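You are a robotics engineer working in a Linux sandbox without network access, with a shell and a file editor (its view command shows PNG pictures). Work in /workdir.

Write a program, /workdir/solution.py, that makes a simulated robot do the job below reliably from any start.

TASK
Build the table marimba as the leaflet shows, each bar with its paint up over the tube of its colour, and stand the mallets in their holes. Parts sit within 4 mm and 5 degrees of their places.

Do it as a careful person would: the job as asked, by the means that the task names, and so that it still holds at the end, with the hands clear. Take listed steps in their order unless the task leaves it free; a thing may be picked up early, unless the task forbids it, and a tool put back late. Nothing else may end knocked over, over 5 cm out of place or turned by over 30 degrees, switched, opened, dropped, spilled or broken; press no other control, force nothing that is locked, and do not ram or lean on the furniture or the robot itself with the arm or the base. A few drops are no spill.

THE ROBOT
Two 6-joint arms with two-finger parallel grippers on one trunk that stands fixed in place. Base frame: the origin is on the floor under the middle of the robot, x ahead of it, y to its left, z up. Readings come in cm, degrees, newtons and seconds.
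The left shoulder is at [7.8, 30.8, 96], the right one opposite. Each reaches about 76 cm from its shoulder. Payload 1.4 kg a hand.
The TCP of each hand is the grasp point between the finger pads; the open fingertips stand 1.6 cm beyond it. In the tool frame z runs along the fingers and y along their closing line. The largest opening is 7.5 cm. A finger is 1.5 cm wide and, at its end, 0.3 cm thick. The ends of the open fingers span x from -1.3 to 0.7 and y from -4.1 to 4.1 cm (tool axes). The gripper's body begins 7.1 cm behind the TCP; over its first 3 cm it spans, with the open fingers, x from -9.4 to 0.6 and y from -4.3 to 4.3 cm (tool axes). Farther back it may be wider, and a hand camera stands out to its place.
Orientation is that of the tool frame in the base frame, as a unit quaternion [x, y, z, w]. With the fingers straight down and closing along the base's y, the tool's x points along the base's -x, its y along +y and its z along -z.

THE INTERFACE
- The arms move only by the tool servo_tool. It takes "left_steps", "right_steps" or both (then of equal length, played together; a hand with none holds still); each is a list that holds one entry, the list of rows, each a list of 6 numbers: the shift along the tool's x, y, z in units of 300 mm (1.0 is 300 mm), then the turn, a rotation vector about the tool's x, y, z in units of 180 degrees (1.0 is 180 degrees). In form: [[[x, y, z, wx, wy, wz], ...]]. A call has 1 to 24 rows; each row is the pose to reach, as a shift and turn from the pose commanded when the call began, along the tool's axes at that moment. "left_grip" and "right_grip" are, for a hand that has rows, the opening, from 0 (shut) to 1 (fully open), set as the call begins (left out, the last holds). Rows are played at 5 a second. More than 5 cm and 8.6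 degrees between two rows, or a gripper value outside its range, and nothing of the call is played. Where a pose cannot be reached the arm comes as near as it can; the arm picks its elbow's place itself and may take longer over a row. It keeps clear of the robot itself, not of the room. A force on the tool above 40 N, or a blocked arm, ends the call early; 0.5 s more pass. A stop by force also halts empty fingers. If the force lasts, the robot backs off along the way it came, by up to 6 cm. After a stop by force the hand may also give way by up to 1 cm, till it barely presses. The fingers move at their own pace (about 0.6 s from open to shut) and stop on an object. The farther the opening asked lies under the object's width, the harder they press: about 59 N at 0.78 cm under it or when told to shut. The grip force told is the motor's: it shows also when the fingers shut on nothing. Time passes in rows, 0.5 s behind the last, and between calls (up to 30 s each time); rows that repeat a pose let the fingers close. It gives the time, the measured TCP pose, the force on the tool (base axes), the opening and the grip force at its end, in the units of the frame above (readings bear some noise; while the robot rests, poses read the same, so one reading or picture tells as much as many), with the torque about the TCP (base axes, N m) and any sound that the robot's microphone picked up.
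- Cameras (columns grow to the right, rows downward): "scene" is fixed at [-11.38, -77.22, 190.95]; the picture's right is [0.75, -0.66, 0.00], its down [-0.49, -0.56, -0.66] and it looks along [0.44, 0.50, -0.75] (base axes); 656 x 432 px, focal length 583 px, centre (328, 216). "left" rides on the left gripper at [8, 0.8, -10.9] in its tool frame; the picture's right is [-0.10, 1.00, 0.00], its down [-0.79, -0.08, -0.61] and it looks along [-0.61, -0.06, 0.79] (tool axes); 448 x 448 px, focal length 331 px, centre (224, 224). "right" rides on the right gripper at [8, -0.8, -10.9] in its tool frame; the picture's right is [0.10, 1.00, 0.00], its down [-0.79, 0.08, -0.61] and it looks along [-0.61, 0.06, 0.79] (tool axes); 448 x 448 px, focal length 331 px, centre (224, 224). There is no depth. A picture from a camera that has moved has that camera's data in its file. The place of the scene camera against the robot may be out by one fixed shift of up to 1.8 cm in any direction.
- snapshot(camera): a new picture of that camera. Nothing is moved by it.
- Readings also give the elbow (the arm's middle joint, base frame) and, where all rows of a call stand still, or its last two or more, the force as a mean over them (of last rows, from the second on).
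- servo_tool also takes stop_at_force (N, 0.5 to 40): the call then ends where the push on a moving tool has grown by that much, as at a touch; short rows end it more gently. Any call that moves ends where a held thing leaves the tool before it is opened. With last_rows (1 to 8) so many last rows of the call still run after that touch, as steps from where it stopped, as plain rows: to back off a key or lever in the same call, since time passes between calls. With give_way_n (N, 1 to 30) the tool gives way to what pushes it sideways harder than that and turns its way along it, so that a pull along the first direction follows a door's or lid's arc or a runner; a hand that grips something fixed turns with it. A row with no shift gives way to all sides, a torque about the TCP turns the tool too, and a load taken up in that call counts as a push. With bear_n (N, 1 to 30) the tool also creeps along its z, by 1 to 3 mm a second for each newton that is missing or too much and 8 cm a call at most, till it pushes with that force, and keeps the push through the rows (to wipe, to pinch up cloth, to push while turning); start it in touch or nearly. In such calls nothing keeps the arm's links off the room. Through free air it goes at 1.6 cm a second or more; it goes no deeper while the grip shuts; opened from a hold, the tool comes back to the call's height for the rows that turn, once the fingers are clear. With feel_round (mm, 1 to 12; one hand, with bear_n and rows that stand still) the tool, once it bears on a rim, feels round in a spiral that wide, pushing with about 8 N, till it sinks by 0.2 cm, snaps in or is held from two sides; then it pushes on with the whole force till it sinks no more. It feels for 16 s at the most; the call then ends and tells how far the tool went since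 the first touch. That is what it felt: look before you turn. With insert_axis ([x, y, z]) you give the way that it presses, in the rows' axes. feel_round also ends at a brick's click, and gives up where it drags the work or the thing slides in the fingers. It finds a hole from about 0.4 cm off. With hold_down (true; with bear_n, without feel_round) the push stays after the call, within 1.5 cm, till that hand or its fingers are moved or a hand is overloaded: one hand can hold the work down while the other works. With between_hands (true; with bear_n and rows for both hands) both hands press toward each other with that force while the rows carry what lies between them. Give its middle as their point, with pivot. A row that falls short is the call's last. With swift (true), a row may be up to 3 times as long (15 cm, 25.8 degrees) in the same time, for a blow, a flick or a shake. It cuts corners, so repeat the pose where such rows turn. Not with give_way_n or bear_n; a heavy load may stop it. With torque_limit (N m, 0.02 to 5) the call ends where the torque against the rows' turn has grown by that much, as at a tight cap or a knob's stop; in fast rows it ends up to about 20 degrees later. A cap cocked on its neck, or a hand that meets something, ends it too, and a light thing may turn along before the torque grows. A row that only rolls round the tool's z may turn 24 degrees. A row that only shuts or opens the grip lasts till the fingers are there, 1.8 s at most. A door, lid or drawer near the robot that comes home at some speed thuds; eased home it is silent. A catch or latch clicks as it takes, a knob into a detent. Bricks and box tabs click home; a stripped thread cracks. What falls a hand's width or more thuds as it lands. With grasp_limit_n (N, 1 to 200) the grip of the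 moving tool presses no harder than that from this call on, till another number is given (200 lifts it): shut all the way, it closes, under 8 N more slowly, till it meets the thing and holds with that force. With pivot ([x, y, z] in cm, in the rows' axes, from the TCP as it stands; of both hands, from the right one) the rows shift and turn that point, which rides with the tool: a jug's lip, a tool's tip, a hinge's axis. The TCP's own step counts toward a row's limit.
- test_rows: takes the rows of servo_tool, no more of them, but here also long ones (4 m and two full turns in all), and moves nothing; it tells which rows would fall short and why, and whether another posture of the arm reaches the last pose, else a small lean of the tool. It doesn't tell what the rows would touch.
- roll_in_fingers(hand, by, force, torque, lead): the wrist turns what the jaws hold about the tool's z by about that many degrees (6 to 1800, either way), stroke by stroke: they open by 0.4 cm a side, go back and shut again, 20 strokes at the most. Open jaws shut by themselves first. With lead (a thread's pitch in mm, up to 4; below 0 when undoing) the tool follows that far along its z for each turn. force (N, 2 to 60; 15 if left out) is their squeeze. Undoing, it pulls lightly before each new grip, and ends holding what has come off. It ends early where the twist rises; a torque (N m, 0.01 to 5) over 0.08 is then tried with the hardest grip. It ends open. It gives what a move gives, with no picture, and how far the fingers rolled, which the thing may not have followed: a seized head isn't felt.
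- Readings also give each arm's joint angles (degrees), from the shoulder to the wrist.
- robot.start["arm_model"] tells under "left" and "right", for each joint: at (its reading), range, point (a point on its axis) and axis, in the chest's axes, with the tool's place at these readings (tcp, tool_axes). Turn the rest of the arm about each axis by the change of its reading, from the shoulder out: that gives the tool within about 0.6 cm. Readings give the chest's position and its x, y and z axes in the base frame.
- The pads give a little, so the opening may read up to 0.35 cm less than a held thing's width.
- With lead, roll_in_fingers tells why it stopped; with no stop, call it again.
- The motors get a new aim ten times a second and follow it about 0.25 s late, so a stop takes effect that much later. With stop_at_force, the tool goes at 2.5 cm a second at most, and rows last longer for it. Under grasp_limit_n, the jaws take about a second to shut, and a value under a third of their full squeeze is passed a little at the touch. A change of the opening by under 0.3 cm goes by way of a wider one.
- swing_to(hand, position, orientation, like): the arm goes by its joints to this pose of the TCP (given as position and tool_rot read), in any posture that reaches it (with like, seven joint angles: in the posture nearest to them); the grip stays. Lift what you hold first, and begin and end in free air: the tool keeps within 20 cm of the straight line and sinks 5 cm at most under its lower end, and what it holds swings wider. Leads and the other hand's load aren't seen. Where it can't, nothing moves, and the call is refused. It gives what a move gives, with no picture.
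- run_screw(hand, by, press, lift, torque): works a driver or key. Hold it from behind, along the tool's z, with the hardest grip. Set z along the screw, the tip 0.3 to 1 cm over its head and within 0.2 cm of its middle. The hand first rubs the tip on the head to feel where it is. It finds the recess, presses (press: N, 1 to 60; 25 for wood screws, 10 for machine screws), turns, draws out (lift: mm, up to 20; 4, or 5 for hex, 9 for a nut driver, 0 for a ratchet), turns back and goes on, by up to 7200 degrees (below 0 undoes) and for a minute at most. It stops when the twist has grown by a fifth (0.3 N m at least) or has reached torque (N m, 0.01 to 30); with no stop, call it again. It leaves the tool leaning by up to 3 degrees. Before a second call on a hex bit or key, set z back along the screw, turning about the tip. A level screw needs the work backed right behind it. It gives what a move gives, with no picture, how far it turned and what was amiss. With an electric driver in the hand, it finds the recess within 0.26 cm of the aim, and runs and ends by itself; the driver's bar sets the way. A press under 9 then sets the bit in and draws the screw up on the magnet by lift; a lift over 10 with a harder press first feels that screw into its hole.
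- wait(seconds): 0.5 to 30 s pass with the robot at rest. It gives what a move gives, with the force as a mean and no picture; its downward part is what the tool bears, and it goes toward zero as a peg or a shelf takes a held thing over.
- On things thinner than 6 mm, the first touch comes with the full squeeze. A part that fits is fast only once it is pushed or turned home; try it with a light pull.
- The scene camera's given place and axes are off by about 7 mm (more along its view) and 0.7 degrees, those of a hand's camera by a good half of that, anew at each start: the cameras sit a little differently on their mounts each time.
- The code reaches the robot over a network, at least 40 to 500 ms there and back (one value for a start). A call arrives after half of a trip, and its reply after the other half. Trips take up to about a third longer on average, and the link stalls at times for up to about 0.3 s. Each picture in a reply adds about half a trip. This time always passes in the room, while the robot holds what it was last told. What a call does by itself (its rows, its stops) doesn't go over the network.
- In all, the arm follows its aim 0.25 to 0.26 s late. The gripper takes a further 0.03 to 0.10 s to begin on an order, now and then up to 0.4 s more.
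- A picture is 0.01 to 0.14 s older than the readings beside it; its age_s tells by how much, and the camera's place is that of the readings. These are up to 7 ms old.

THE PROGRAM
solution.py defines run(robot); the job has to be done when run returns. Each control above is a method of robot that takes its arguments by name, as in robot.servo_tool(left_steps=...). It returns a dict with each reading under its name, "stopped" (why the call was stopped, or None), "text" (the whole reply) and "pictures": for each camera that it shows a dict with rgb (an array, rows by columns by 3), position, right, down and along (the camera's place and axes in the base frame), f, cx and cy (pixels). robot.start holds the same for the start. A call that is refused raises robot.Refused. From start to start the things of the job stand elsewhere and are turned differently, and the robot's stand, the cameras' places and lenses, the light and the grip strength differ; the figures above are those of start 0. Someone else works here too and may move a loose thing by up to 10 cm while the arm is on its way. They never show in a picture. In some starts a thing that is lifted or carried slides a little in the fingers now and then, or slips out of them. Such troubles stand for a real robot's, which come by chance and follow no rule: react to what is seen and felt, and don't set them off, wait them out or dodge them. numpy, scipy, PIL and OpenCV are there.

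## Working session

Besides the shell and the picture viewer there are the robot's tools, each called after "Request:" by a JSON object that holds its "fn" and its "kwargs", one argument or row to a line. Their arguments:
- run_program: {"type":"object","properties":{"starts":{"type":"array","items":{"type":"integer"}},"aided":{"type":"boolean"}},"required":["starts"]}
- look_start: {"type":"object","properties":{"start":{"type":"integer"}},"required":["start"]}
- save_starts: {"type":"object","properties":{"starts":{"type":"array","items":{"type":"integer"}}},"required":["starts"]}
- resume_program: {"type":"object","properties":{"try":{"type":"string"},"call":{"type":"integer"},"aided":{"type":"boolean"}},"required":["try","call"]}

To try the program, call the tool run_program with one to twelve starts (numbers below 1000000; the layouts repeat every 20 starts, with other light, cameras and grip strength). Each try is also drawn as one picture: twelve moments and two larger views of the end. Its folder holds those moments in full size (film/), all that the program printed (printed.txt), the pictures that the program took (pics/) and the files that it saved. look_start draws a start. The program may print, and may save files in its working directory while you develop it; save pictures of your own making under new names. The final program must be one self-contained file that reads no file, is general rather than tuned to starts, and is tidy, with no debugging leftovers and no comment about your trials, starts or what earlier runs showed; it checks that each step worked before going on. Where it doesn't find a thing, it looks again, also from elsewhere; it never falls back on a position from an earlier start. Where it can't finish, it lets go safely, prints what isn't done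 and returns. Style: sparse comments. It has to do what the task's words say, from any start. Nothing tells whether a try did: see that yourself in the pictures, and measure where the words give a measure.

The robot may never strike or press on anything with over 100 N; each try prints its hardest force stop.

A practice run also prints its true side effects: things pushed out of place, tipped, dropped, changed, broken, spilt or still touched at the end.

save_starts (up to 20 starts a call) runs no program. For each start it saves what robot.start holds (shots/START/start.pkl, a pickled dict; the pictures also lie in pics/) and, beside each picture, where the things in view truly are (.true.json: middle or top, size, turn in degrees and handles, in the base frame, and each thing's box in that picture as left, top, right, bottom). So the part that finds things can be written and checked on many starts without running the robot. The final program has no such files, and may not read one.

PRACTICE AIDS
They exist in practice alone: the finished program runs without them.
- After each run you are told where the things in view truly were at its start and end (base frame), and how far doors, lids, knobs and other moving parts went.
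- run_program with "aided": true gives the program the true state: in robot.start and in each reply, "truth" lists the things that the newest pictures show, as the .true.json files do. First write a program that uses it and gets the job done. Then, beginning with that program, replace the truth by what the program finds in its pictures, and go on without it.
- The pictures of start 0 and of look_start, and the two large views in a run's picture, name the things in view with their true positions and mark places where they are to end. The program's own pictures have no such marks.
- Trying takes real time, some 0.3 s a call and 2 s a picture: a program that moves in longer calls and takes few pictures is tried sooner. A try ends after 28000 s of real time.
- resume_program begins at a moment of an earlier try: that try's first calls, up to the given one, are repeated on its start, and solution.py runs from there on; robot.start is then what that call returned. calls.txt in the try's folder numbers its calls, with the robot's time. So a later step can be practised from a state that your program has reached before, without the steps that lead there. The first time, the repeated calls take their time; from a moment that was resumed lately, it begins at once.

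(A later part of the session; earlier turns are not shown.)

```bash
cd /workdir; python3 - <<'E'
import json,pickle,numpy as np,collections
for s in range(20):
    d={}
    for c in ['scene','left','right']:
        for t in json.load(open(f'/workdir/shots/{s}/pics/000_{c}.true.json'))['things']:
            d[(t['name'],tuple(t['centre']))]=t
    print(s,' | '.join(f"{t['name'].split()[-1][:5]} {t['centre'][0]},{t['centre'][1]},{t['yaw']:.0f}" for k,t in sorted(d.items()) if 'tube' not in t['name'] and 'bar' not in t['name']))
E
python3 -c "
from PIL import Image
W=Image.new('RGB',(656*3,432*2))
for i,s in enumerate([10,14,16,17,18,19]):
    W.paste(Image.open(f'shots/{s}/pics/000_scene.png'),((i%3)*656,(i//3)*432))
W.save(f'tmp/m1.png')
"
```

```text
0 frame 63.3,-0.7,-99 | malle 37.8,-10.4,-5 | malle 38.4,13.9,-3 | rail 44.7,-1.2,-94 | rail 49.2,-1.0,-90
1 frame 63.2,-1.2,-84 | malle 37.5,-11.9,4 | malle 39.0,10.3,0 | rail 44.9,-0.9,-93 | rail 49.4,-3.6,-91
2 frame 62.3,1.1,-86 | malle 36.5,-15.0,-1 | malle 38.2,11.9,7 | rail 45.0,-1.8,-88 | rail 50.2,-2.2,-89
3 frame 62.8,0.8,-100 | malle 38.2,10.2,-6 | malle 38.7,-13.1,-3 | rail 44.2,-2.0,-93 | rail 49.2,-1.0,-90
4 frame 65.0,4.2,-81 | malle 36.9,-6.6,-4 | malle 37.5,14.7,8 | rail 43.4,4.8,-91 | rail 49.5,1.4,-92
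5 frame 63.2,6.4,-94 | malle 36.2,-3.9,0 | malle 37.6,19.0,5 | rail 44.7,10.2,-93 | rail 50.9,8.6,-90
6 frame 61.5,-2.1,-87 | malle 37.8,-13.7,7 | malle 38.6,11.7,-2 | rail 43.1,-0.7,-90 | rail 49.1,1.2,-91
7 frame 64.0,-0.5,-98 | malle 38.9,8.6,-4 | malle 40.3,-13.9,5 | rail 46.0,-0.6,-90 | rail 49.8,-0.9,-92
8 frame 57.8,11.9,-92 | malle 33.8,24.9,10 | malle 34.1,1.4,8 | rail 41.1,14.2,-90 | rail 44.9,14.7,-91
9 frame 63.4,0.3,-93 | malle 37.2,-17.6,0 | malle 38.1,16.0,4 | rail 44.4,-0.5,-88 | rail 51.2,-2.5,-91
10 frame 62.2,8.4,-98 | malle 37.2,-7.0,-5 | malle 38.7,20.7,5 | rail 44.1,9.9,-91 | rail 48.8,9.5,-89
11 frame 64.4,-2.2,-104 | malle 36.9,-11.0,0 | malle 37.8,17.4,0 | rail 43.9,-0.9,-88 | rail 49.2,-1.0,-90
12 frame 63.3,-3.6,-97 | malle 39.2,11.5,-2 | malle 39.4,-11.6,2 | rail 44.3,-0.7,-92 | rail 50.6,2.0,-89
13 frame 65.1,-1.1,-73 | malle 37.9,-13.5,2 | malle 38.5,16.8,1 | rail 44.9,-1.2,-89 | rail 49.2,-1.0,-90
14 frame 66.0,-1.8,-104 | malle 37.1,-5.6,4 | malle 37.6,15.7,1 | rail 43.5,0.3,-89 | rail 50.1,1.7,-91
15 frame 66.4,0.2,-85 | malle 38.0,12.4,0 | malle 38.4,-17.7,-1 | rail 44.4,-0.8,-86 | rail 52.3,-3.6,-92
16 frame 60.7,-0.8,-87 | malle 38.4,10.6,5 | malle 38.7,-12.5,-8 | rail 45.5,-1.9,-89 | rail 49.2,-1.0,-90
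17 frame 63.4,1.8,-83 | malle 37.2,-7.1,-5 | malle 38.0,13.7,9 | rail 43.5,3.1,-91 | rail 49.4,6.3,-90
18 frame 62.2,-3.0,-86 | malle 38.8,-13.9,-7 | malle 39.1,9.0,11 | rail 46.0,-2.1,-90 | rail 49.2,-1.0,-90
19 frame 61.2,0.8,-85 | malle 37.3,14.6,-7 | malle 38.6,-9.4,9 | rail 44.6,-2.0,-91 | rail 49.2,-1.0,-90
```

View /workdir/tmp/m1.png

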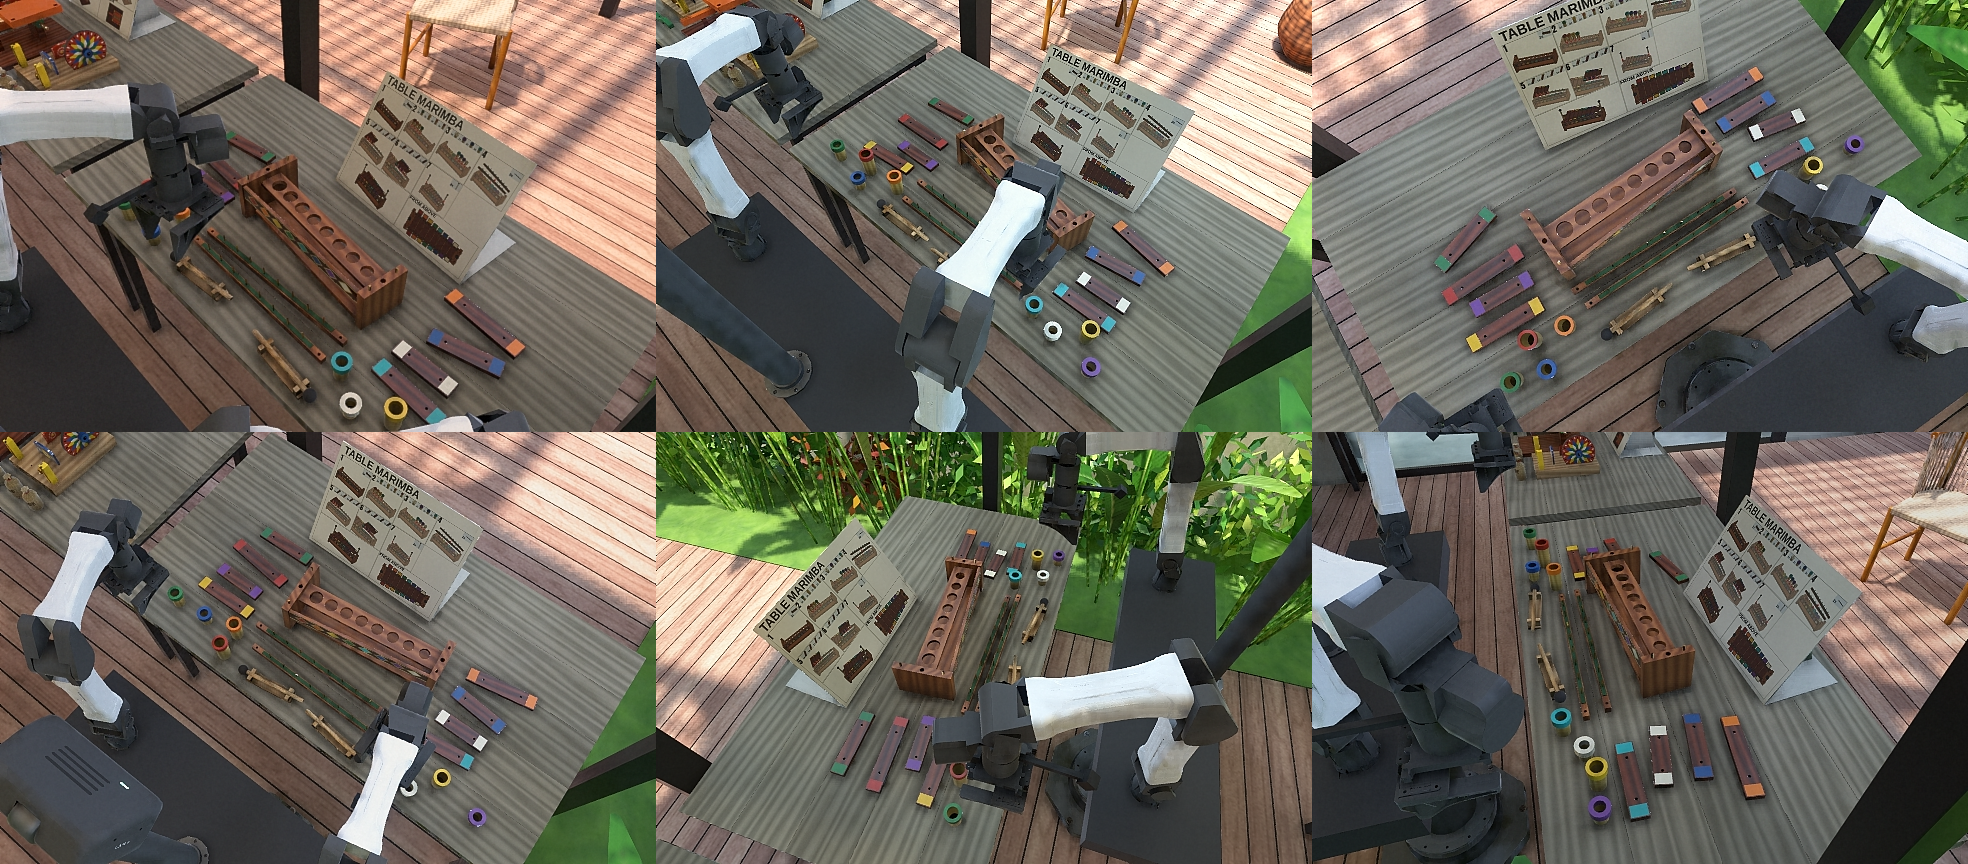

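```bash
mkdir -p /workdir/dev; cd /workdir/dev; cat > base0.py <<'E'
import time, pickle
import numpy as np
from scipy.spatial.transform import Rotation as Rot, Slerp

DOWN = np.array([[-1., 0, 0], [0, 1, 0], [0, 0, -1]])
def rz(a): return Rot.from_euler('z', a, degrees=True).as_matrix()
def ry(a): return Rot.from_euler('y', a, degrees=True).as_matrix()
def rx(a): return Rot.from_euler('x', a, degrees=True).as_matrix()
def down(yaw=0., pitch=0.):
    return rz(yaw) @ ry(-pitch) @ DOWN

LOG = []
class Arm:
    def __init__(s, robot, name):
        s.robot, s.name = robot, name
        s.read(robot.start)
        s.cp, s.cR = s.p.copy(), s.R.copy()
    def read(s, r):
        s.r = r
        s.p = np.array(r[s.name + '_position'], float)
        s.R = Rot.from_quat(r[s.name + '_tool_rot']).as_matrix()
        s.f = np.array(r[s.name + '_force'], float)
        s.w = r[s.name + '_width']
    def rows(s, poses):
        return [list(map(float, np.r_[s.cR.T @ (p - s.cp) / 30, Rot.from_matrix(s.cR.T @ R).as_rotvec() / np.pi])) for p, R in poses]
    def play(s, poses, **kw):
        kw = {(s.name + '_grip' if k == 'grip' else k): v for k, v in kw.items()}
        t0 = time.time()
        r = s.robot.servo_tool(**{s.name + '_steps': [s.rows(poses)]}, **kw)
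        s.read(r)
        s.cp, s.cR = poses[-1][0].copy(), poses[-1][1].copy()
        e = Rot.from_matrix(s.R @ s.cR.T).as_rotvec(degrees=True)
        print(f"{s.name} t={r['t']} real={time.time()-t0:.1f} cmd={s.cp.round(2)} err={(s.p-s.cp).round(2)} rot={e.round(2)} f={s.f} w={s.w} stop={r['stopped']} pics={list(r.get('pictures',{}))}")
        return r
    def go(s, p, R=None, step=4., turn=7., hold=0, **kw):
        p = np.array(p, float); R = s.cR if R is None else R
        rv = Rot.from_matrix(s.cR.T @ R).as_rotvec()
        n = max(1, int(np.ceil(max(np.linalg.norm(p - s.cp) / step, np.degrees(np.linalg.norm(rv)) / turn))))
        poses = [(s.cp + (p - s.cp) * k / n, s.cR @ Rot.from_rotvec(rv * k / n).as_matrix()) for k in range(1, n + 1)]
        poses += [poses[-1]] * hold
        for i in range(0, len(poses), 24):
            r = s.play(poses[i:i + 24], **kw)
        return r
    def snap(s, tag='', cam=None):
        t0 = time.time()
        r = s.robot.snapshot(camera=cam or s.name)
        LOG.append((tag, cam or s.name, r))
        print('snap', len(LOG) - 1, tag, round(time.time() - t0, 1), r.get('t'))
        return r
def dump():
    pickle.dump(LOG, open('log.pkl', 'wb'))
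E
cat > e1.py <<'E'
def run(robot):
    L, R = Arm(robot, 'left'), Arm(robot, 'right')
    r = R.go(R.cp + [0, 0, 5]); print(r['text']); print(r.keys())
    R.go([50, -8, 108], down(0, 25))
    r = R.snap('leaf0'); print(r['text']); print(r.keys())
    R.go([66, -8, 108], down(0, 45)); R.snap('leaf1')
    R.go([70, -8, 112], down(0, 55)); R.snap('leaf2')
    R.go([66, 4, 112], down(0, 55)); R.snap('leaf3')
    R.go([60, -10, 100], down(0, 0)); R.snap('frame0')
    R.go([66, -15, 97], down(0, 0)); R.snap('frame1')
    R.go([66, 0, 97], down(0, 0)); R.snap('frame2')
    R.go([50, -15, 90], down(0, 0)); R.snap('rail0')
    R.go([48, -15, 84], down(0, 0)); R.snap('rail1')
    R.go([48, -2, 84], down(0, 0)); R.snap('rail2')
    R.go([48, -30, 90], down(0, 0)); R.snap('tubes')
    R.go([62, -34, 90], down(0, 0)); R.snap('bars')
    R.go([30, -40, 100], down(0, 0)); R.snap('scene', 'scene')
    L.go([60, 20, 100], down(0, 0)); L.snap('frame3')
    L.go([66, 17, 95], down(0, 0)); L.snap('frame4')
    L.go([48, 15, 86], down(0, 0)); L.snap('rail3')
    L.go([30, 40, 100], down(0, 0))
    dump()
E
cat base0.py e1.py > ../solution.py
```

```text
(no output)
```

Request:
{"fn": "run_program", "kwargs": {
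  "starts": [0],
  "aided": true
}}

```text
start 0: the program ran to its end; ended at 30 s after 34 calls; force stops 0; side effects: none; picture: runs/003_start0/film.png
truly, at the start (base frame, cm): marimba frame middle [63.3, -0.7, 80.5], turned -99.0 degrees; pin rail middle [44.7, -1.2, 76.2], turned -94.0 degrees; marimba mallet middle [38.4, 13.9, 76.6], turned -3.0 degrees; pin rail middle [49.2, -1.0, 76.2], turned -90.0 degrees; marimba mallet middle [37.8, -10.4, 76.6], turned -5.0 degrees; red-rimmed bamboo tube middle [45.0, 32.7, 78.2], turned -89.0 degrees; red-tipped marimba bar middle [64.4, 35.8, 74.9], turned 2.0 degrees; orange-rimmed bamboo tube middle [44.0, 25.2, 77.8], turned -90.0 degrees; orange-tipped marimba bar middle [72.7, -38.0, 74.9], turned 9.0 degrees; yellow-rimmed bamboo tube middle [44.0, -38.4, 77.4], turned -90.0 degrees; yellow-tipped marimba bar middle [50.6, 35.3, 74.9], turned 1.0 degrees; green-rimmed bamboo tube middle [42.5, 48.1, 77.2], turned -69.0 degrees; green-tipped marimba bar middle [72.1, 34.0, 74.9], turned -10.0 degrees; teal-rimmed bamboo tube middle [38.6, -26.9, 76.9], turned -80.0 degrees; teal-tipped marimba bar middle [50.4, -34.3, 74.9], turned 3.0 degrees; blue-rimmed bamboo tube middle [39.2, 30.8, 76.6], turned -90.0 degrees
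truly, at the end (base frame, cm): marimba frame middle [63.3, -0.7, 80.5], turned -99.0 degrees; pin rail middle [44.7, -1.2, 76.2], turned -94.0 degrees; marimba mallet middle [38.4, 13.9, 76.6], turned -3.0 degrees; pin rail middle [49.2, -1.0, 76.2], turned -90.0 degrees; marimba mallet middle [37.8, -10.4, 76.6], turned -5.0 degrees; red-rimmed bamboo tube middle [45.0, 32.7, 78.2], turned -89.0 degrees; red-tipped marimba bar middle [64.4, 35.8, 74.9], turned 2.0 degrees; orange-rimmed bamboo tube middle [44.0, 25.2, 77.8], turned -90.0 degrees; orange-tipped marimba bar middle [72.7, -38.0, 74.9], turned 9.0 degrees; yellow-rimmed bamboo tube middle [44.0, -38.4, 77.4], turned -90.0 degrees; yellow-tipped marimba bar middle [50.6, 35.3, 74.9], turned 1.0 degrees; green-rimmed bamboo tube middle [42.5, 48.1, 77.2], turned -69.0 degrees; green-tipped marimba bar middle [72.1, 34.0, 74.9], turned -10.0 degrees; teal-rimmed bamboo tube middle [38.6, -26.9, 76.9], turned -80.0 degrees; teal-tipped marimba bar middle [50.4, -34.3, 74.9], turned 3.0 degrees; blue-rimmed bamboo tube middle [39.2, 30.8, 76.6], turned -90.0 degrees
.  -8. 108.] err=[-10.57  -2.87  -4.9 ] rot=[ 0.95 12.12  0.4 ] f=[-2.2 -1.9 -0.2] w=7.5 stop=None pics=[]
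snap 1 leaf1 2.0 None
right t=5.8 real=1.3 cmd=[ 70.  -8. 112.] err=[-14.16  -2.9   -8.7 ] rot=[ 0.76 21.03  0.53] f=[ 0.9  0.2 -0.5] w=7.5 stop=None pics=[]
snap 2 leaf2 1.8 None
right t=6.8 real=1.1 cmd=[ 66.   4. 112.] err=[-10.37 -14.48  -8.18] rot=[ 0.87 20.2   0.07] f=[-1.1 -0.7 -0.6] w=7.5 stop=None pics=[]
snap 3 leaf3 1.2 None
right t=7.9 real=1.2 cmd=[ 60. -10. 100.] err=[-5.5  -0.99  3.55] rot=[  0.81 -31.8    0.  ] f=[-1.7  0.8 -0.9] w=7.5 stop=None pics=[]
snap 4 frame0 1.1 None
right t=9.0 real=1.2 cmd=[ 66. -15.  97.] err=[-11.18   3.68   6.41] rot=[  0.7  -31.94  -0.46] f=[-0.4 -0.7  0.4] w=7.5 stop=None pics=[]
snap 5 frame1 1.1 None
right t=10.1 real=1.1 cmd=[66.  0. 97.] err=[-11.36 -11.15   5.73] rot=[  0.35 -30.74  -0.23] f=[1.1 1.1 1.2] w=7.5 stop=None pics=[]
snap 6 frame2 1.1 None
right t=12.3 real=2.6 cmd=[ 50. -15.  90.] err=[ -5.08 -10.73  -1.88] rot=[  0.46 -30.38   0.  ] f=[1.6 1.  0. ] w=7.5 stop=None pics=[]
snap 7 rail0 1.7 None
right t=13.6 real=1.3 cmd=[ 48. -15.  84.] err=[ -1.62 -10.54  -1.3 ] rot=[  0.46 -31.69  -0.12] f=[-0.3  1.1  1.1] w=7.5 stop=None pics=[]
snap 8 rail1 1.1 None
right t=15.3 real=1.8 cmd=[48. -2. 84.] err=[ -2.13 -10.71  -1.47] rot=[  1.16 -31.32   0.12] f=[ 0.1 -0.8 -0.4] w=7.5 stop=None pics=[]
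snap 9 rail2 1.1 None
right t=17.8 real=2.5 cmd=[ 48. -30.  90.] err=[ -5.32 -10.74  -3.51] rot=[  0.58 -30.6   -0.12] f=[-0.5  0.7  0.2] w=7.5 stop=None pics=[]
snap 10 tubes 1.8 None
right t=19.5 real=1.7 cmd=[ 62. -34.  90.] err=[ -7.2  -10.75   4.7 ] rot=[  0.23 -31.58   0.  ] f=[-2.7  0.8 -1.3] w=7.5 stop=None pics=[]
snap 11 bars 1.1 None
right t=22.2 real=2.7 cmd=[ 30. -40. 100.] err=[ -7.4  -11.13 -13.86] rot=[  0.35 -30.85   0.12] f=[ 0.8 -0.7  0.2] w=7.5 stop=None pics=[]
snap 12 scene 1.3 None
left t=24.1 real=2.1 cmd=[ 60.  20. 100.] err=[-18.45  13.22   0.06] rot=[ 0.46 -0.92 -0.11] f=[-2.6  0.4 -1.2] w=7.5 stop=None pics=[]
snap 13 frame3 2.1 None
left t=25.5 real=1.5 cmd=[66. 17. 95.] err=[-19.12  13.36   0.38] rot=[ 0.34 -0.23  0.11] f=[-3.4  0.7 -1.2] w=7.5 stop=None pics=[]
snap 14 frame4 1.1 None
left t=27.6 real=2.1 cmd=[48. 15. 86.] err=[-18.38  13.44  -0.3 ] rot=[ 0.23 -0.11  0.11] f=[ 1.3  0.1 -1.1] w=7.5 stop=None pics=[]
snap 15 rail3 1.7 None
left t=30.3 real=3.4 cmd=[ 30.  40. 100.] err=[-18.6   12.66  -0.37] rot=[ 0.8  -0.11  0.23] f=[-1.  -1.3 -0.3] w=7.5 stop=None pics=[]
```

```bash
cd /workdir; ls -R runs/003_start0 | head -80; cat runs/003_start0/printed.txt | head -70; cat runs/003_start0/calls.txt
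```

```text
runs/003_start0:
calls.txt
film
film.png
log.pkl
pics
printed.txt
solution.py

runs/003_start0/film:
00_0s.png
01_6s.png
02_6s.png
03_12s.png
04_12s.png
05_18s.png
06_18s.png
07_22s.png
08_22s.png
09_28s.png
10_28s.png
11_30s.png

runs/003_start0/pics:
000_left.json
000_left.png
000_right.json
000_right.png
000_scene.json
000_scene.png
003_right.json
003_right.png
005_right.json
005_right.png
008_right.json
008_right.png
010_right.json
010_right.png
012_right.json
012_right.png
014_right.json
014_right.png
016_right.json
016_right.png
019_right.json
019_right.png
021_right.json
021_right.png
023_right.json
023_right.png
026_right.json
026_right.png
028_right.json
028_right.png
030_scene.json
030_scene.png
032_left.json
032_left.png
034_left.json
034_left.png
037_left.json
037_left.png
right t=1.1 real=1.0 cmd=[ 28.81 -16.96 104.76] err=[-0.02 -0.14 -1.37] rot=[ 0.12 -0.11 -0.23] f=[-1.9 -0.7 -0.5] w=7.5 stop=None pics=[]
t: 1.1
left_position: [29.36, 41.7, 99.48]
left_tool_rot: [-0.002, 1.0, 0.007, 0.0]
left_force: [0.5, 0.5, 0.0]
left_torque: [0.02, 0.01, 0.0]
left_width: 7.5
left_gripper_force: 0.1
left_joint angles: [-22.5, 6.1, 0.0, 94.7, 78.8, 90.7, -22.3]
left_elbow: [10.4, 31.81, 122.3]
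right_position: [28.79, -17.1, 103.39]
right_tool_rot: [0.002, 1.0, 0.005, 0.004]
right_force: [-1.9, -0.7, -0.5]
right_torque: [0.01, 0.02, 0.01]
right_width: 7.5
right_gripper_force: 0.0
right_joint angles: [25.2, 6.7, 0.0, 85.0, 87.5, 89.6, 25.4]
right_elbow: [10.6, -27.79, 122.19]
right hand out of reach, approached as far as the arm can: row 2 (row 2: joint 4 at its end (1 is at the shoulder); short by 1.4 cm and 0.0 degrees)
right joints allow a turn about the tool's z of: [90.0, -150.0]
chest position: [0.01, 0.01, 96.01]
chest axes: [[1.0, 0.0, 0.0], [0.0, 1.0, 0.0], [0.0, 0.0, 1.0]]
dict_keys(['stopped', 'text', 't', 'left_position', 'left_tool_rot', 'left_force', 'left_torque', 'left_width', 'left_gripper_force', 'left_joint angles', 'left_elbow', 'right_position', 'right_tool_rot', 'right_force', 'right_torque', 'right_width', 'right_gripper_force', 'right_joint angles', 'right_elbow', 'right hand out of reach, approached as far as the arm can', "right joints allow a turn about the tool's z of", 'chest position', 'chest axes', 'truth', 'pictures'])
right t=2.8 real=1.4 cmd=[ 50.  -8. 108.] err=[-7.08 -3.35 -2.39] rot=[0.9  7.62 0.2 ] f=[-2.2 -1.7 -1.7] w=7.5 stop=None pics=[]
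snap 0 leaf0 1.6 None
taken
dict_keys(['stopped', 'text', 'taken', 'truth', 'pictures'])
right t=4.7 real=1.9 cmd=[ 66.  -8. 108.] err=[-10.57  -2.87  -4.9 ] rot=[ 0.95 12.12  0.4 ] f=[-2.2 -1.9 -0.2] w=7.5 stop=None pics=[]
snap 1 leaf1 2.0 None
right t=5.8 real=1.3 cmd=[ 70.  -8. 112.] err=[-14.16  -2.9   -8.7 ] rot=[ 0.76 21.03  0.53] f=[ 0.9  0.2 -0.5] w=7.5 stop=None pics=[]
snap 2 leaf2 1.8 None
right t=6.8 real=1.1 cmd=[ 66.   4. 112.] err=[-10.37 -14.48  -8.18] rot=[ 0.87 20.2   0.07] f=[-1.1 -0.7 -0.6] w=7.5 stop=None pics=[]
snap 3 leaf3 1.2 None
right t=7.9 real=1.2 cmd=[ 60. -10. 100.] err=[-5.5  -0.99  3.55] rot=[  0.81 -31.8    0.  ] f=[-1.7  0.8 -0.9] w=7.5 stop=None pics=[]
snap 4 frame0 1.1 None
right t=9.0 real=1.2 cmd=[ 66. -15.  97.] err=[-11.18   3.68   6.41] rot=[  0.7  -31.94  -0.46] f=[-0.4 -0.7  0.4] w=7.5 stop=None pics=[]
snap 5 frame1 1.1 None
right t=10.1 real=1.1 cmd=[66.  0. 97.] err=[-11.36 -11.15   5.73] rot=[  0.35 -30.74  -0.23] f=[1.1 1.1 1.2] w=7.5 stop=None pics=[]
snap 6 frame2 1.1 None
right t=12.3 real=2.6 cmd=[ 50. -15.  90.] err=[ -5.08 -10.73  -1.88] rot=[  0.46 -30.38   0.  ] f=[1.6 1.  0. ] w=7.5 stop=None pics=[]
snap 7 rail0 1.7 None
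right t=13.6 real=1.3 cmd=[ 48. -15.  84.] err=[ -1.62 -10.54  -1.3 ] rot=[  0.46 -31.69  -0.12] f=[-0.3  1.1  1.1] w=7.5 stop=None pics=[]
snap 8 rail1 1.1 None
right t=15.3 real=1.8 cmd=[48. -2. 84.] err=[ -2.13 -10.71  -1.47] rot=[  1.16 -31.32   0.12] f=[ 0.1 -0.8 -0.4] w=7.5 stop=None pics=[]
snap 9 rail2 1.1 None
right t=17.8 real=2.5 cmd=[ 48. -30.  90.] err=[ -5.32 -10.74  -3.51] rot=[  0.58 -30.6   -0.12] f=[-0.5  0.7  0.2] w=7.5 stop=None pics=[]
snap 10 tubes 1.8 None
right t=19.5 real=1.7 cmd=[ 62. -34.  90.] err=[ -7.2  -10.75   4.7 ] rot=[  0.23 -31.58   0.  ] f=[-2.7  0.8 -1.3] w=7.5 stop=None pics=[]
snap 11 bars 1.1 None
right t=22.2 real=2.7 cmd=[ 30. -40. 100.] err=[ -7.4  -11.13 -13.86] rot=[  0.35 -30.85   0.12] f=[ 0.8 -0.7  0.2] w=7.5 stop=None pics=[]
snap 12 scene 1.3 None
left t=24.1 real=2.1 cmd=[ 60.  20. 100.] err=[-18.45  13.22   0.06] rot=[ 0.46 -0.92 -0.11] f=[-2.6  0.4 -1.2] w=7.5 stop=None pics=[]
snap 13 frame3 2.1 None
left t=25.5 real=1.5 cmd=[66. 17. 95.] err=[-19.12  13.36   0.38] rot=[ 0.34 -0.23  0.11] f=[-3.4  0.7 -1.2] w=7.5 stop=None pics=[]
snap 14 frame4 1.1 None
left t=27.6 real=2.1 cmd=[48. 15. 86.] err=[-18.38  13.44  -0.3 ] rot=[ 0.23 -0.11  0.11] f=[ 1.3  0.1 -1.1] w=7.5 stop=None pics=[]
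snap 15 rail3 1.7 None
left t=30.3 real=3.4 cmd=[ 30.  40. 100.] err=[-18.6   12.66  -0.37] rot=[ 0.8  -0.11  0.23] f=[-1.  -1.3 -0.3] w=7.5 stop=None pics=[]
1 1.1 s servo_tool
2 2.8 s servo_tool
3 2.9 s snapshot
4 4.7 s servo_tool
5 4.8 s snapshot
6 5.8 s servo_tool
7 5.9 s snapshot
8 6.8 s servo_tool
9 7.0 s snapshot
10 7.9 s servo_tool
11 8.1 s snapshot
12 9.0 s servo_tool
13 9.2 s snapshot
14 10.1 s servo_tool
15 10.2 s snapshot
16 12.3 s servo_tool
17 12.5 s snapshot
18 13.6 s servo_tool
19 13.8 s snapshot
20 15.3 s servo_tool
21 15.4 s snapshot
22 17.8 s servo_tool
23 17.9 s snapshot
24 19.5 s servo_tool
25 19.6 s snapshot
26 22.2 s servo_tool
27 22.3 s snapshot
28 24.1 s servo_tool
29 24.2 s snapshot
30 25.5 s servo_tool
31 25.7 s snapshot
32 27.6 s servo_tool
33 27.8 s snapshot
34 30.3 s servo_tool
```

```bash
cd /workdir; which gcc g++ cc clang; python3 -c "
import pkgutil; print([m.name for m in pkgutil.iter_modules() if 'site-packages' in str(m.module_finder)])
import cv2,numpy,scipy; print(cv2.__version__,numpy.__version__,scipy.__version__)"
cat > dev/mont.py <<'E'
import sys
from PIL import Image, ImageDraw
def mont(files,out,cols=3,scale=1.0):
    ims=[Image.open(f).convert('RGB') if isinstance(f,str) else Image.fromarray(f) for f in files]
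    ims=[i.resize((int(i.width*scale),int(i.height*scale)),Image.LANCZOS) for i in ims]
    w=max(i.width for i in ims);h=max(i.height for i in ims)
    W=Image.new('RGB',(w*cols,h*((len(ims)+cols-1)//cols)))
    for k,i in enumerate(ims):
        if isinstance(files[k],str): ImageDraw.Draw(i).text((3,3),files[k].split('/')[-1],fill=(255,255,0))
        W.paste(i,((k%cols)*w,(k//cols)*h))
    W.save(out)
if __name__=='__main__':
    mont(sys.argv[4:],sys.argv[1],int(sys.argv[2]),float(sys.argv[3]))
E
python3 dev/mont.py tmp/a.png 4 1 runs/003_start0/pics/0{03,05,08,12,19,23,26,34}*.png
```

```text
['OpenGL', 'PIL', 'absl', 'etils', 'fsspec', 'glfw', 'importlib_resources', 'mujoco', 'numpy', 'scipy', 'typing_extensions', 'zipp']
4.12.0 2.3.5 1.16.1which: no gcc in (/usr/local/sbin:/usr/local/bin:/usr/sbin:/usr/bin:/sbin:/bin)
which: no g++ in (/usr/local/sbin:/usr/local/bin:/usr/sbin:/usr/bin:/sbin:/bin)
which: no cc in (/usr/local/sbin:/usr/local/bin:/usr/sbin:/usr/bin:/sbin:/bin)
which: no clang in (/usr/local/sbin:/usr/local/bin:/usr/sbin:/usr/bin:/sbin:/bin)
```

View /workdir/tmp/a.png

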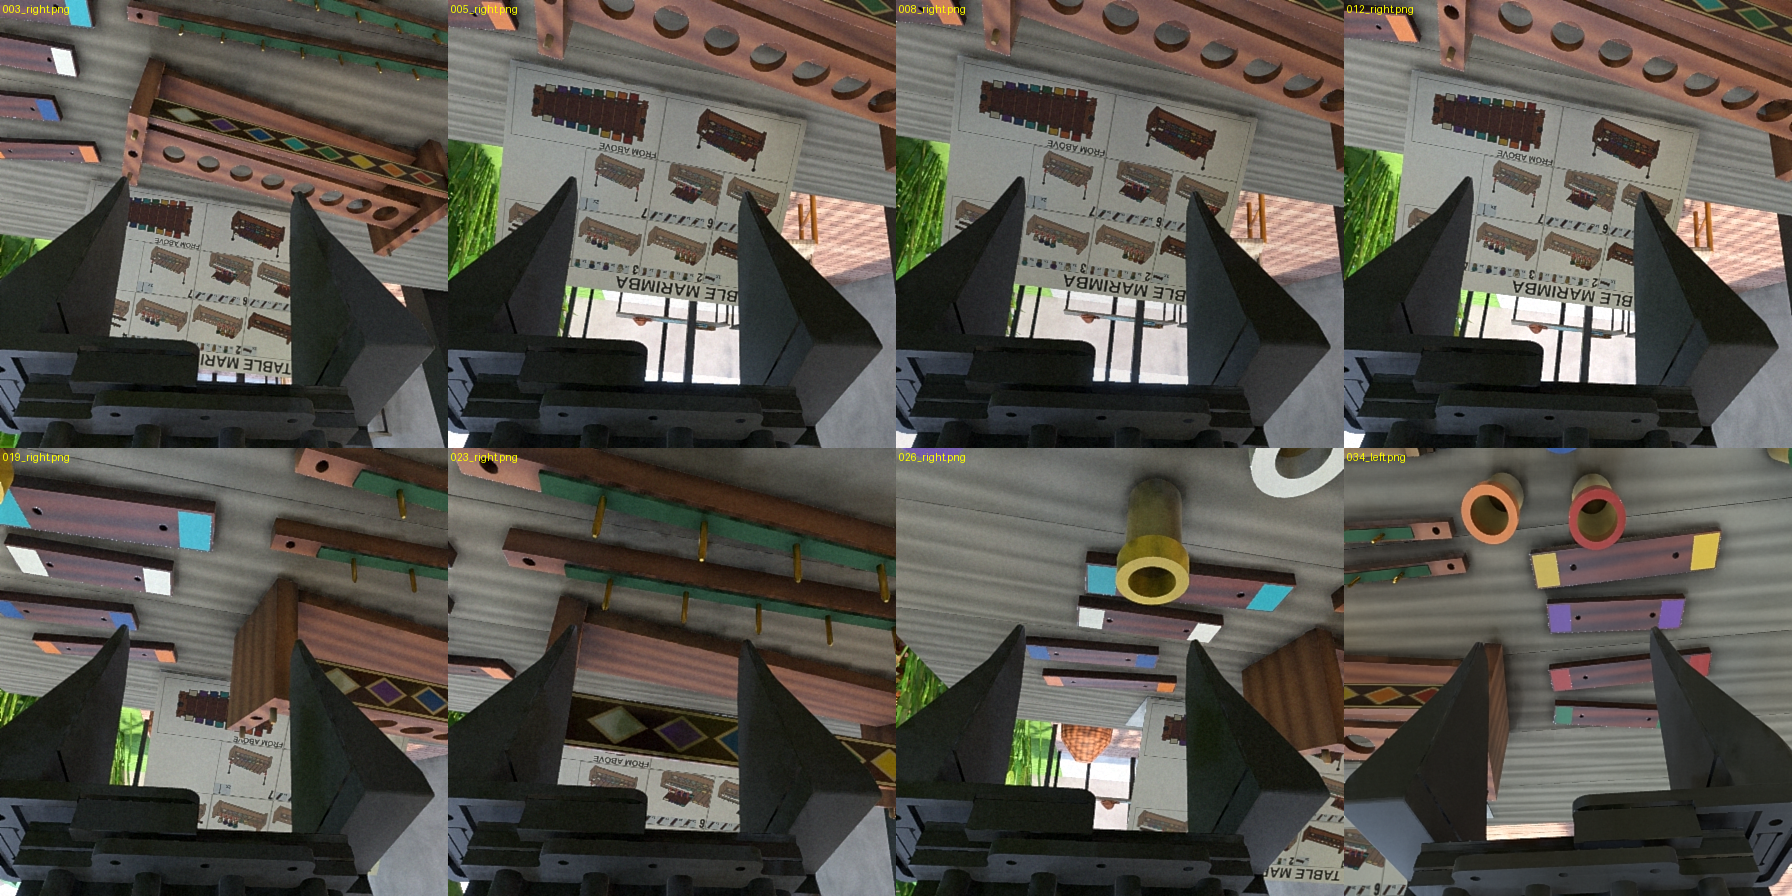

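```bash
cd /workdir; python3 - <<'E'
import pickle,numpy as np
from scipy.spatial.transform import Rotation as Rot
np.set_printoptions(suppress=True,precision=3,linewidth=200)
for s in [0,3,4,8,10,15]:
  st=pickle.load(open(f'shots/{s}/start.pkl','rb'))
  for h in ['left','right']:
    m=st['arm_model'][h]; P=np.array(m['point']);A=np.array(m['axis']);q=np.array(m['at']);T=np.array(m['tcp']);R=np.array(m['tool_axes']).T
    b=P[0]; phi=np.arctan2(*(P[4]-b)[[1,0]]); er=np.array([np.cos(phi),np.sin(phi),0]); et=np.array([-er[1],er[0],0])
    loc=lambda p:np.array([(p-b)@er,(p-b)@et,p[2]])
    u=loc(P[3])-loc(P[1]); f=loc(P[4])-loc(P[3])
    # W
    t=np.linalg.lstsq(np.c_[A[5],-A[6]],P[6]-P[5],rcond=None)[0]; W=P[5]+A[5]*t[0]
    d=loc(W)-loc(P[4])
    ang=lambda v:np.degrees(np.arctan2(v[0],v[2]))
    z=R[:,2]
    print(h,q,'phi',round(np.degrees(phi),2),'sh',loc(P[1]),'u',round(np.linalg.norm(u),3),round(ang(u)-q[1],2),'f',round(np.linalg.norm(f),3),round(ang(f)-q[1]-q[3],2),'d',round(np.linalg.norm(d),3),round((ang(d)-q[1]-q[3]-q[4])%360,2),'tool',R.T@(T-W),'zt',round(np.degrees(np.arcsin(z@et)),2), 'ax6',R.T@A[6])
E
```

```text
left [-22.53   6.09   0.    94.75  78.85  90.73 -22.28] phi 22.53 sh [ 2.    -0.007  0.   ] u 26.4 0.01 f 25.215 -13.77 d 7.401 359.96 tool [ 4.402  0.002 16.63 ] zt 0.73 ax6 [ 0.  0. -1.]
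right [25.44  6.07  0.   94.2  79.26 89.63 25.47] phi 25.44 sh [ 2.004 -0.001  0.   ] u 26.398 -0.0 f 25.217 -13.77 d 7.403 0.01 tool [ 4.389 -0.001 16.627] zt 0.37 ax6 [0. 0. 1.]
left [-23.45   6.04   0.    95.11  78.56  90.72 -23.24] phi 23.43 sh [ 2.002 -0.007  0.   ] u 26.396 -0.01 f 25.224 -13.76 d 7.4 0.0 tool [ 4.397  0.003 16.622] zt 0.72 ax6 [ 0. -0. -1.]
right [21.98  1.04  0.   91.13 87.4  89.5  21.9 ] phi 21.99 sh [1.996 0.003 0.   ] u 26.404 0.01 f 25.22 -13.74 d 7.399 359.96 tool [ 4.407 -0.005 16.625] zt 0.5 ax6 [-0. -0.  1.]
left [-26.79   5.39   0.    95.49  79.    90.74 -26.64] phi 26.78 sh [ 2.004 -0.003  0.   ] u 26.397 -0.0 f 25.224 -13.77 d 7.398 0.04 tool [ 4.4    0.004 16.631] zt 0.74 ax6 [ 0. -0. -1.]
right [-39.26   4.33   0.    96.29  78.96  90.64 -39.09] phi -39.25 sh [1.998 0.005 0.   ] u 26.395 -0.01 f 25.224 -13.78 d 7.4 359.94 tool [ 4.404 -0.    16.627] zt -0.64 ax6 [ 0. -0.  1.]
left [-35.02   4.63   0.    96.22  79.1   90.74 -34.84] phi 35.0 sh [2.003 0.001 0.   ] u 26.396 0.01 f 25.22 -13.76 d 7.394 359.98 tool [ 4.403 -0.003 16.627] zt 0.74 ax6 [-0.  0. -1.]
right [41.96 13.83  0.   77.45 87.28 90.28 41.83] phi 41.96 sh [2.004 0.    0.   ] u 26.405 -0.01 f 25.217 -13.76 d 7.402 359.98 tool [ 4.403  0.01  16.629] zt -0.28 ax6 [-0.  0.  1.]
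left [29.57 12.94  0.   86.09 80.72 89.51 29.26] phi -29.57 sh [ 2.002 -0.002  0.   ] u 26.4 -0.0 f 25.218 -13.76 d 7.397 359.97 tool [ 4.397 -0.002 16.636] zt -0.49 ax6 [-0. -0. -1.]
right [-36.07   4.65   0.    96.11  78.8   90.7  -35.94] phi -36.07 sh [ 2.004 -0.     0.   ] u 26.397 0.0 f 25.223 -13.76 d 7.401 0.03 tool [ 4.397  0.001 16.626] zt -0.7 ax6 [ 0. -0.  1.]
left [-22.94   6.01   0.    95.02  78.9   90.59 -22.9 ] phi 22.94 sh [1.998 0.001 0.   ] u 26.396 0.01 f 25.221 -13.76 d 7.394 359.98 tool [ 4.402  0.007 16.629] zt 0.59 ax6 [ 0. -0. -1.]
right [-43.28   3.37   0.    91.93  84.28  90.58 -43.09] phi -43.28 sh [2.002 0.004 0.   ] u 26.396 -0.0 f 25.226 -13.78 d 7.399 0.03 tool [ 4.401 -0.002 16.629] zt -0.58 ax6 [ 0. -0.  1.]
```

```bash
cd /workdir/dev; cat > kin.py <<'E'
import numpy as np
from scipy.spatial.transform import Rotation as Rot
DOWN = np.array([[-1., 0, 0], [0, 1, 0], [0, 0, -1]])
def rz(a):
    c, s = np.cos(np.radians(a)), np.sin(np.radians(a)); return np.array([[c, -s, 0], [s, c, 0], [0, 0, 1.]])
def ry(a):
    c, s = np.cos(np.radians(a)), np.sin(np.radians(a)); return np.array([[c, 0, s], [0, 1., 0], [-s, 0, c]])
def rx(a):
    c, s = np.cos(np.radians(a)), np.sin(np.radians(a)); return np.array([[1., 0, 0], [0, c, -s], [0, s, c]])
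def down(yaw=0., pitch=0.):
    return rz(yaw) @ ry(-pitch) @ DOWN
UPPER, FORE, LINK, HAND = 26.4, 25.22, 7.4, np.array([4.4, 0, 16.63])
def ik(side, p, R):
    """side +1 left. returns (yaw, shoulder, elbow bend, wrist pitch, wrist yaw, roll, reach)"""
    w = np.asarray(p, float) - R @ HAND - [6, 30 * side, 96]
    phi = np.degrees(np.arctan2(w[1], w[0]))
    Q = rz(-phi) @ R
    z = Q[:, 2]
    q5 = np.degrees(np.arcsin(np.clip(z[1], -1, 1)))
    a = np.degrees(np.arctan2(z[0], z[2])) % 360
    M = (ry(a - 180) @ rx(q5)).T @ Q @ DOWN.T
    roll = np.degrees(np.arctan2(M[1, 0], M[0, 0]))
    r = np.hypot(w[0], w[1]) - 2 - LINK * np.sin(np.radians(a)); h = w[2] - LINK * np.cos(np.radians(a))
    d = np.hypot(r, h)
    bend = np.degrees(np.arccos(np.clip((d * d - UPPER**2 - FORE**2) / (2 * UPPER * FORE), -1, 1)))
    q1 = np.degrees(np.arctan2(r, h) - np.arctan2(FORE * np.sin(np.radians(bend)), UPPER + FORE * np.cos(np.radians(bend))))
    q3 = bend + 13.77
    return np.array([phi, q1, q3, a - q1 - q3, q5, roll, d])
def margin(side, p, R):
    q = ik(side, p, R)
    return min(5 * (UPPER + FORE - q[6]), 88 - abs(q[3]), 88 - abs(q[4]), 118 - abs(q[5]), 118 - q[1], 175 - q[2])
E
python3 - <<'E'
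import sys; sys.path.insert(0,'/workdir/dev')
from kin import *
import pickle
np.set_printoptions(suppress=True,precision=1,linewidth=200)
for s in [0,4]:
  st=pickle.load(open(f'/workdir/shots/{s}/start.pkl','rb'))
  for h,sd in [('left',1),('right',-1)]:
    print(ik(sd,st[h+'_position'],Rot.from_quat(st[h+'_tool_rot']).as_matrix()),st[h+'_joint angles'])
# min tilt at frame places
for z in [76,88,93]:
  print('z',z)
  for x in [40,45,50,55,60,63,66,70,74,78]:
    row=[]
    for y in [40,30,20,15,10,5,0,-5,-10,-20]:
        ok=[t for t in range(0,100) if margin(1,[x,y,z],down(0,t))>3]
        ok2=[t for t in range(0,100) if margin(1,[x,y,z],down(np.degrees(np.arctan2(y-30,x-6)),t))>3]
        row.append(f"{ok[0] if ok else '--':>3}/{ok2[0] if ok2 else '--':<3}")
    print(x,' '.join(row))
E
```

```text
[ 22.5   6.1  94.8  78.8   0.7 -22.2  39.3] [-22.5, 6.1, 0.0, 94.7, 78.9, 90.7, -22.3]
[ 25.5   6.1  94.2  79.3   0.3 -25.5  39.4] [25.4, 6.1, 0.0, 94.2, 79.3, 89.6, 25.5]
[ 26.8   5.4  95.5  79.    0.7 -26.7  39. ] [-26.8, 5.4, 0.0, 95.5, 79.0, 90.7, -26.6]
[-39.2   4.3  96.3  78.9  -0.7  39.   38.8] [-39.3, 4.3, 0.0, 96.3, 79.0, 90.6, -39.1]
z 76
40   0/0     0/0     0/0     0/0     0/0     0/0     0/0     0/1    10/10   46/29 
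45   0/0     0/0     0/0     0/0     0/0     0/0     0/2    10/10   21/18   56/36 
50   0/0     0/0     0/0     0/0     0/0     5/6    12/12   21/19   32/26   67/45 
55   4/4     2/2     4/4     7/7    11/11   17/16   24/22   32/28   44/36   --/55 
60  16/16   14/14   16/16   19/18   23/22   28/27   35/32   44/39   57/46   --/71 
63  23/23   21/21   23/23   26/25   30/29   35/33   43/39   52/45   67/54   --/-- 
66  30/30   28/28   30/30   33/32   37/36   43/40   51/46   62/53   --/63   --/-- 
70  40/40   38/38   40/40   43/42   48/46   54/51   64/58   --/67   --/--   --/-- 
74  51/51   49/49   51/51   55/54   61/58   71/65   --/77   --/--   --/--   --/-- 
78  67/66   63/63   67/66   73/71   --/83   --/--   --/--   --/--   --/--   --/-- 
z 88
40   0/0     0/0     0/0     0/0     0/0     0/0     0/0     6/7    19/16   53/34 
45   0/0     0/0     0/0     0/0     0/0     0/1     8/8    17/16   29/24   60/41 
50   0/0     0/0     0/0     1/2     6/6    12/12   19/18   28/24   39/32   69/48 
55  10/10    8/8    10/10   13/13   17/17   23/22   30/27   39/33   49/40   81/57 
60  22/21   19/19   22/21   24/24   29/27   34/32   41/37   49/43   60/50   --/69 
63  28/28   26/26   28/28   31/30   35/34   40/38   47/43   56/49   67/56   --/80 
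66  35/35   33/33   35/35   38/37   42/40   47/44   54/50   64/56   78/64   --/-- 
70  44/44   42/42   44/44   47/46   51/50   57/54   65/59   77/67   --/78   --/-- 
74  54/54   52/52   54/54   58/56   62/60   69/65   81/72   --/85   --/--   --/-- 
78  67/66   64/64   67/66   71/69   78/74   --/83   --/--   --/--   --/--   --/-- 
z 93
40   0/0     0/0     0/0     0/0     0/0     0/0     4/5    13/12   26/20   59/38 
45   0/0     0/0     0/0     0/0     2/2     6/7    14/13   23/20   35/28   65/44 
50   4/5     3/3     4/5     7/7    11/11   17/16   24/22   33/29   44/36   72/52 
55  15/15   13/13   15/15   18/18   22/21   28/26   35/31   43/37   53/44   83/61 
60  26/26   24/24   26/26   29/28   33/31   38/36   45/41   53/46   63/53   --/72 
63  32/32   30/30   32/32   35/34   39/38   44/42   51/47   60/52   71/60   --/82 
66  39/39   37/37   39/39   42/41   46/44   51/48   58/53   67/59   80/67   --/-- 
70  48/47   46/46   48/47   51/50   55/53   60/57   68/62   79/70   --/80   --/-- 
74  58/57   55/55   58/57   61/60   65/63   72/68   83/75   --/86   --/--   --/-- 
78  69/69   66/66   69/69   73/72   80/76   --/84   --/--   --/--   --/--   --/-- 
```

```bash
cd /workdir/dev; python3 - <<'E'
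from kin import *
import pickle
np.set_printoptions(suppress=True,precision=1,linewidth=200)
st=pickle.load(open(f'/workdir/shots/0/start.pkl','rb')); c=st['pictures']['scene']
def ray(u,v): return c['along']+c['right']*(u-c['cx'])/c['f']+c['down']*(v-c['cy'])/c['f']
def onz(u,v,z): d=ray(u,v); return c['position']+d*(z-c['position'][2])/d[2]
a=onz(368.3,157.3,74.3);b=onz(475,242.3,74.3);print(a,b)
for z in [95,98,100,102,104,106]: print(onz(412.3,62.7,z),onz(537.7,145,z))
E
```

```text
[80.5  9.6 74.3] [ 79.  -31.5  74.3]
[101.2  14.5  95. ] [ 98.6 -30.1  95. ]
[97.6 11.6 98. ] [ 95.2 -31.5  98. ]
[ 95.3   9.7 100. ] [ 92.9 -32.5 100. ]
[ 93.    7.8 102. ] [ 90.6 -33.5 102. ]
[ 90.6   5.9 104. ] [ 88.3 -34.5 104. ]
[ 88.3   4.  106. ] [ 86.  -35.5 106. ]
```

```bash
cd /workdir/dev; cat kin.py > base1.py; cat >> base1.py <<'E'
import time, pickle
LOG = []
class Arm:
    def __init__(s, robot, name):
        s.robot, s.name, s.side = robot, name, 1 if name == 'left' else -1
        s.read(robot.start)
        s.cp, s.cR = s.p.copy(), s.R.copy()
    def read(s, r):
        s.r = r
        s.p = np.array(r[s.name + '_position'], float)
        s.R = Rot.from_quat(r[s.name + '_tool_rot']).as_matrix()
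        s.f = np.array(r[s.name + '_force'], float)
        s.w = r[s.name + '_width']
        s.q = r[s.name + '_joint angles']
    def rows(s, poses):
        return [list(map(float, np.r_[s.cR.T @ (p - s.cp) / 30, Rot.from_matrix(s.cR.T @ R).as_rotvec() / np.pi])) for p, R in poses]
    def play(s, poses, **kw):
        kw = {(s.name + '_grip' if k == 'grip' else k): v for k, v in kw.items()}
        t0 = time.time()
        m = min(margin(s.side, p, R) for p, R in poses)
        if m < 0: print('MARGIN', m)
        r = s.robot.servo_tool(**{s.name + '_steps': [s.rows(poses)]}, **kw)
        s.read(r)
        s.cp, s.cR = poses[-1][0].copy(), poses[-1][1].copy()
        e = Rot.from_matrix(s.R @ s.cR.T).as_rotvec(degrees=True)
        print(f"{s.name} t={r['t']} real={time.time()-t0:.1f} cmd={s.cp.round(2)} err={(s.p-s.cp).round(2)} rot={e.round(2)} f={s.f} w={s.w} g={r[s.name+'_gripper_force']} stop={r['stopped']}")
        for l in r['text'].split('\n'):
            if not (l.startswith(('t:', 'left_', 'right_', 'chest')) or 'joints allow' in l): print('   >>', l)
        return r
    def go(s, p, R=None, step=4., turn=7., hold=0, **kw):
        p = np.array(p, float); R = s.cR if R is None else R
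        rv = Rot.from_matrix(s.cR.T @ R).as_rotvec()
        n = max(1, int(np.ceil(max(np.linalg.norm(p - s.cp) / step, np.degrees(np.linalg.norm(rv)) / turn))))
        poses = [(s.cp + (p - s.cp) * k / n, s.cR @ Rot.from_rotvec(rv * k / n).as_matrix()) for k in range(1, n + 1)]
        poses += [poses[-1]] * hold
        for i in range(0, len(poses), 24):
            r = s.play(poses[i:i + 24], **kw)
        return r
    def snap(s, tag='', cam=None):
        r = s.robot.snapshot(camera=cam or s.name)
        LOG.append(dict(tag=tag, cam=cam or s.name, pic=r['pictures'][cam or s.name], truth=r.get('truth'), p=s.p, R=s.R, q=s.q, w=s.w))
        print('snap', len(LOG) - 1, tag)
        return r
    def visit(s, p, yaw=0., tilt=0., tag=''):
        while margin(s.side, p, down(yaw, tilt)) < 4 and tilt < 90: tilt += 1
        print('visit', p, yaw, tilt)
        s.go(p, down(yaw, tilt), hold=1); s.snap(tag)
def dump():
    pickle.dump(LOG, open('log.pkl', 'wb'))
E
cat > e2.py <<'E'
def run(robot):
    L, R = Arm(robot, 'left'), Arm(robot, 'right')
    R.visit([38, -20, 100], 0, 10)
    R.visit([52, -20, 102], 0, 35)
    for p in [[68,-22,100],[74,-24,98],[75,-24,104],[73,-14,104],[71,-4,104],[70,-4,98],[73,-14,98]]:
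        R.visit(p, 10, 50, 'leaf')
    for p,y in [([68,-18,93],0),([68,-10,93],0),([66,-2,93],10),([62,-20,92],0),([62,-22,92],35),([64,-18,92],60),([62,-16,91],-30),([58,-16,92],0),([58,-4,92],0),([55,-10,98],0),([50,-10,100],0),([50,-4,90],0),([54,-16,86],0),([50,-16,82],0),([50,-8,82],0),([50,0,82],0),([50,-18,83],50),([42,-18,84],0),([42,-10,83],0),([40,-16,84],60),([42,-27,84],0),([46,-38,85],0),([42,-34,92],0),([55,-35,83],0),([62,-35,80],0),([60,-35,90],0),([70,-37,80],0),([50,-35,95],0)]:
        R.visit(p, y, 0, 'r')
    R.visit([30, -45, 98], 0, 5)
    L.visit([38, 30, 100], 0, 10)
    L.visit([52, 20, 102], 0, 35)
    for p in [[68,10,100],[72,6,104],[71,4,98]]:
        L.visit(p, -15, 50, 'leaf')
    for p,y in [([68,17,93],0),([68,9,93],0),([66,2,93],-10),([62,20,92],0),([63,22,92],-35),([66,18,92],-60),([62,16,91],30),([60,16,92],0),([58,4,92],0),([55,10,98],0),([50,10,100],0),([50,4,90],0),([54,16,86],0),([50,16,83],0),([50,8,82],0),([42,14,84],0),([42,28,87],0),([46,38,87],0),([55,35,87],0),([62,35,82],0),([60,35,90],0),([70,35,80],0),([50,35,95],0)]:
        L.visit(p, y, 0, 'l')
    L.visit([30, 45, 98], 0, 5)
    R.snap('scene', 'scene')
    dump()
E
cat base1.py e2.py > ../solution.py
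```

```text
(no output)
```

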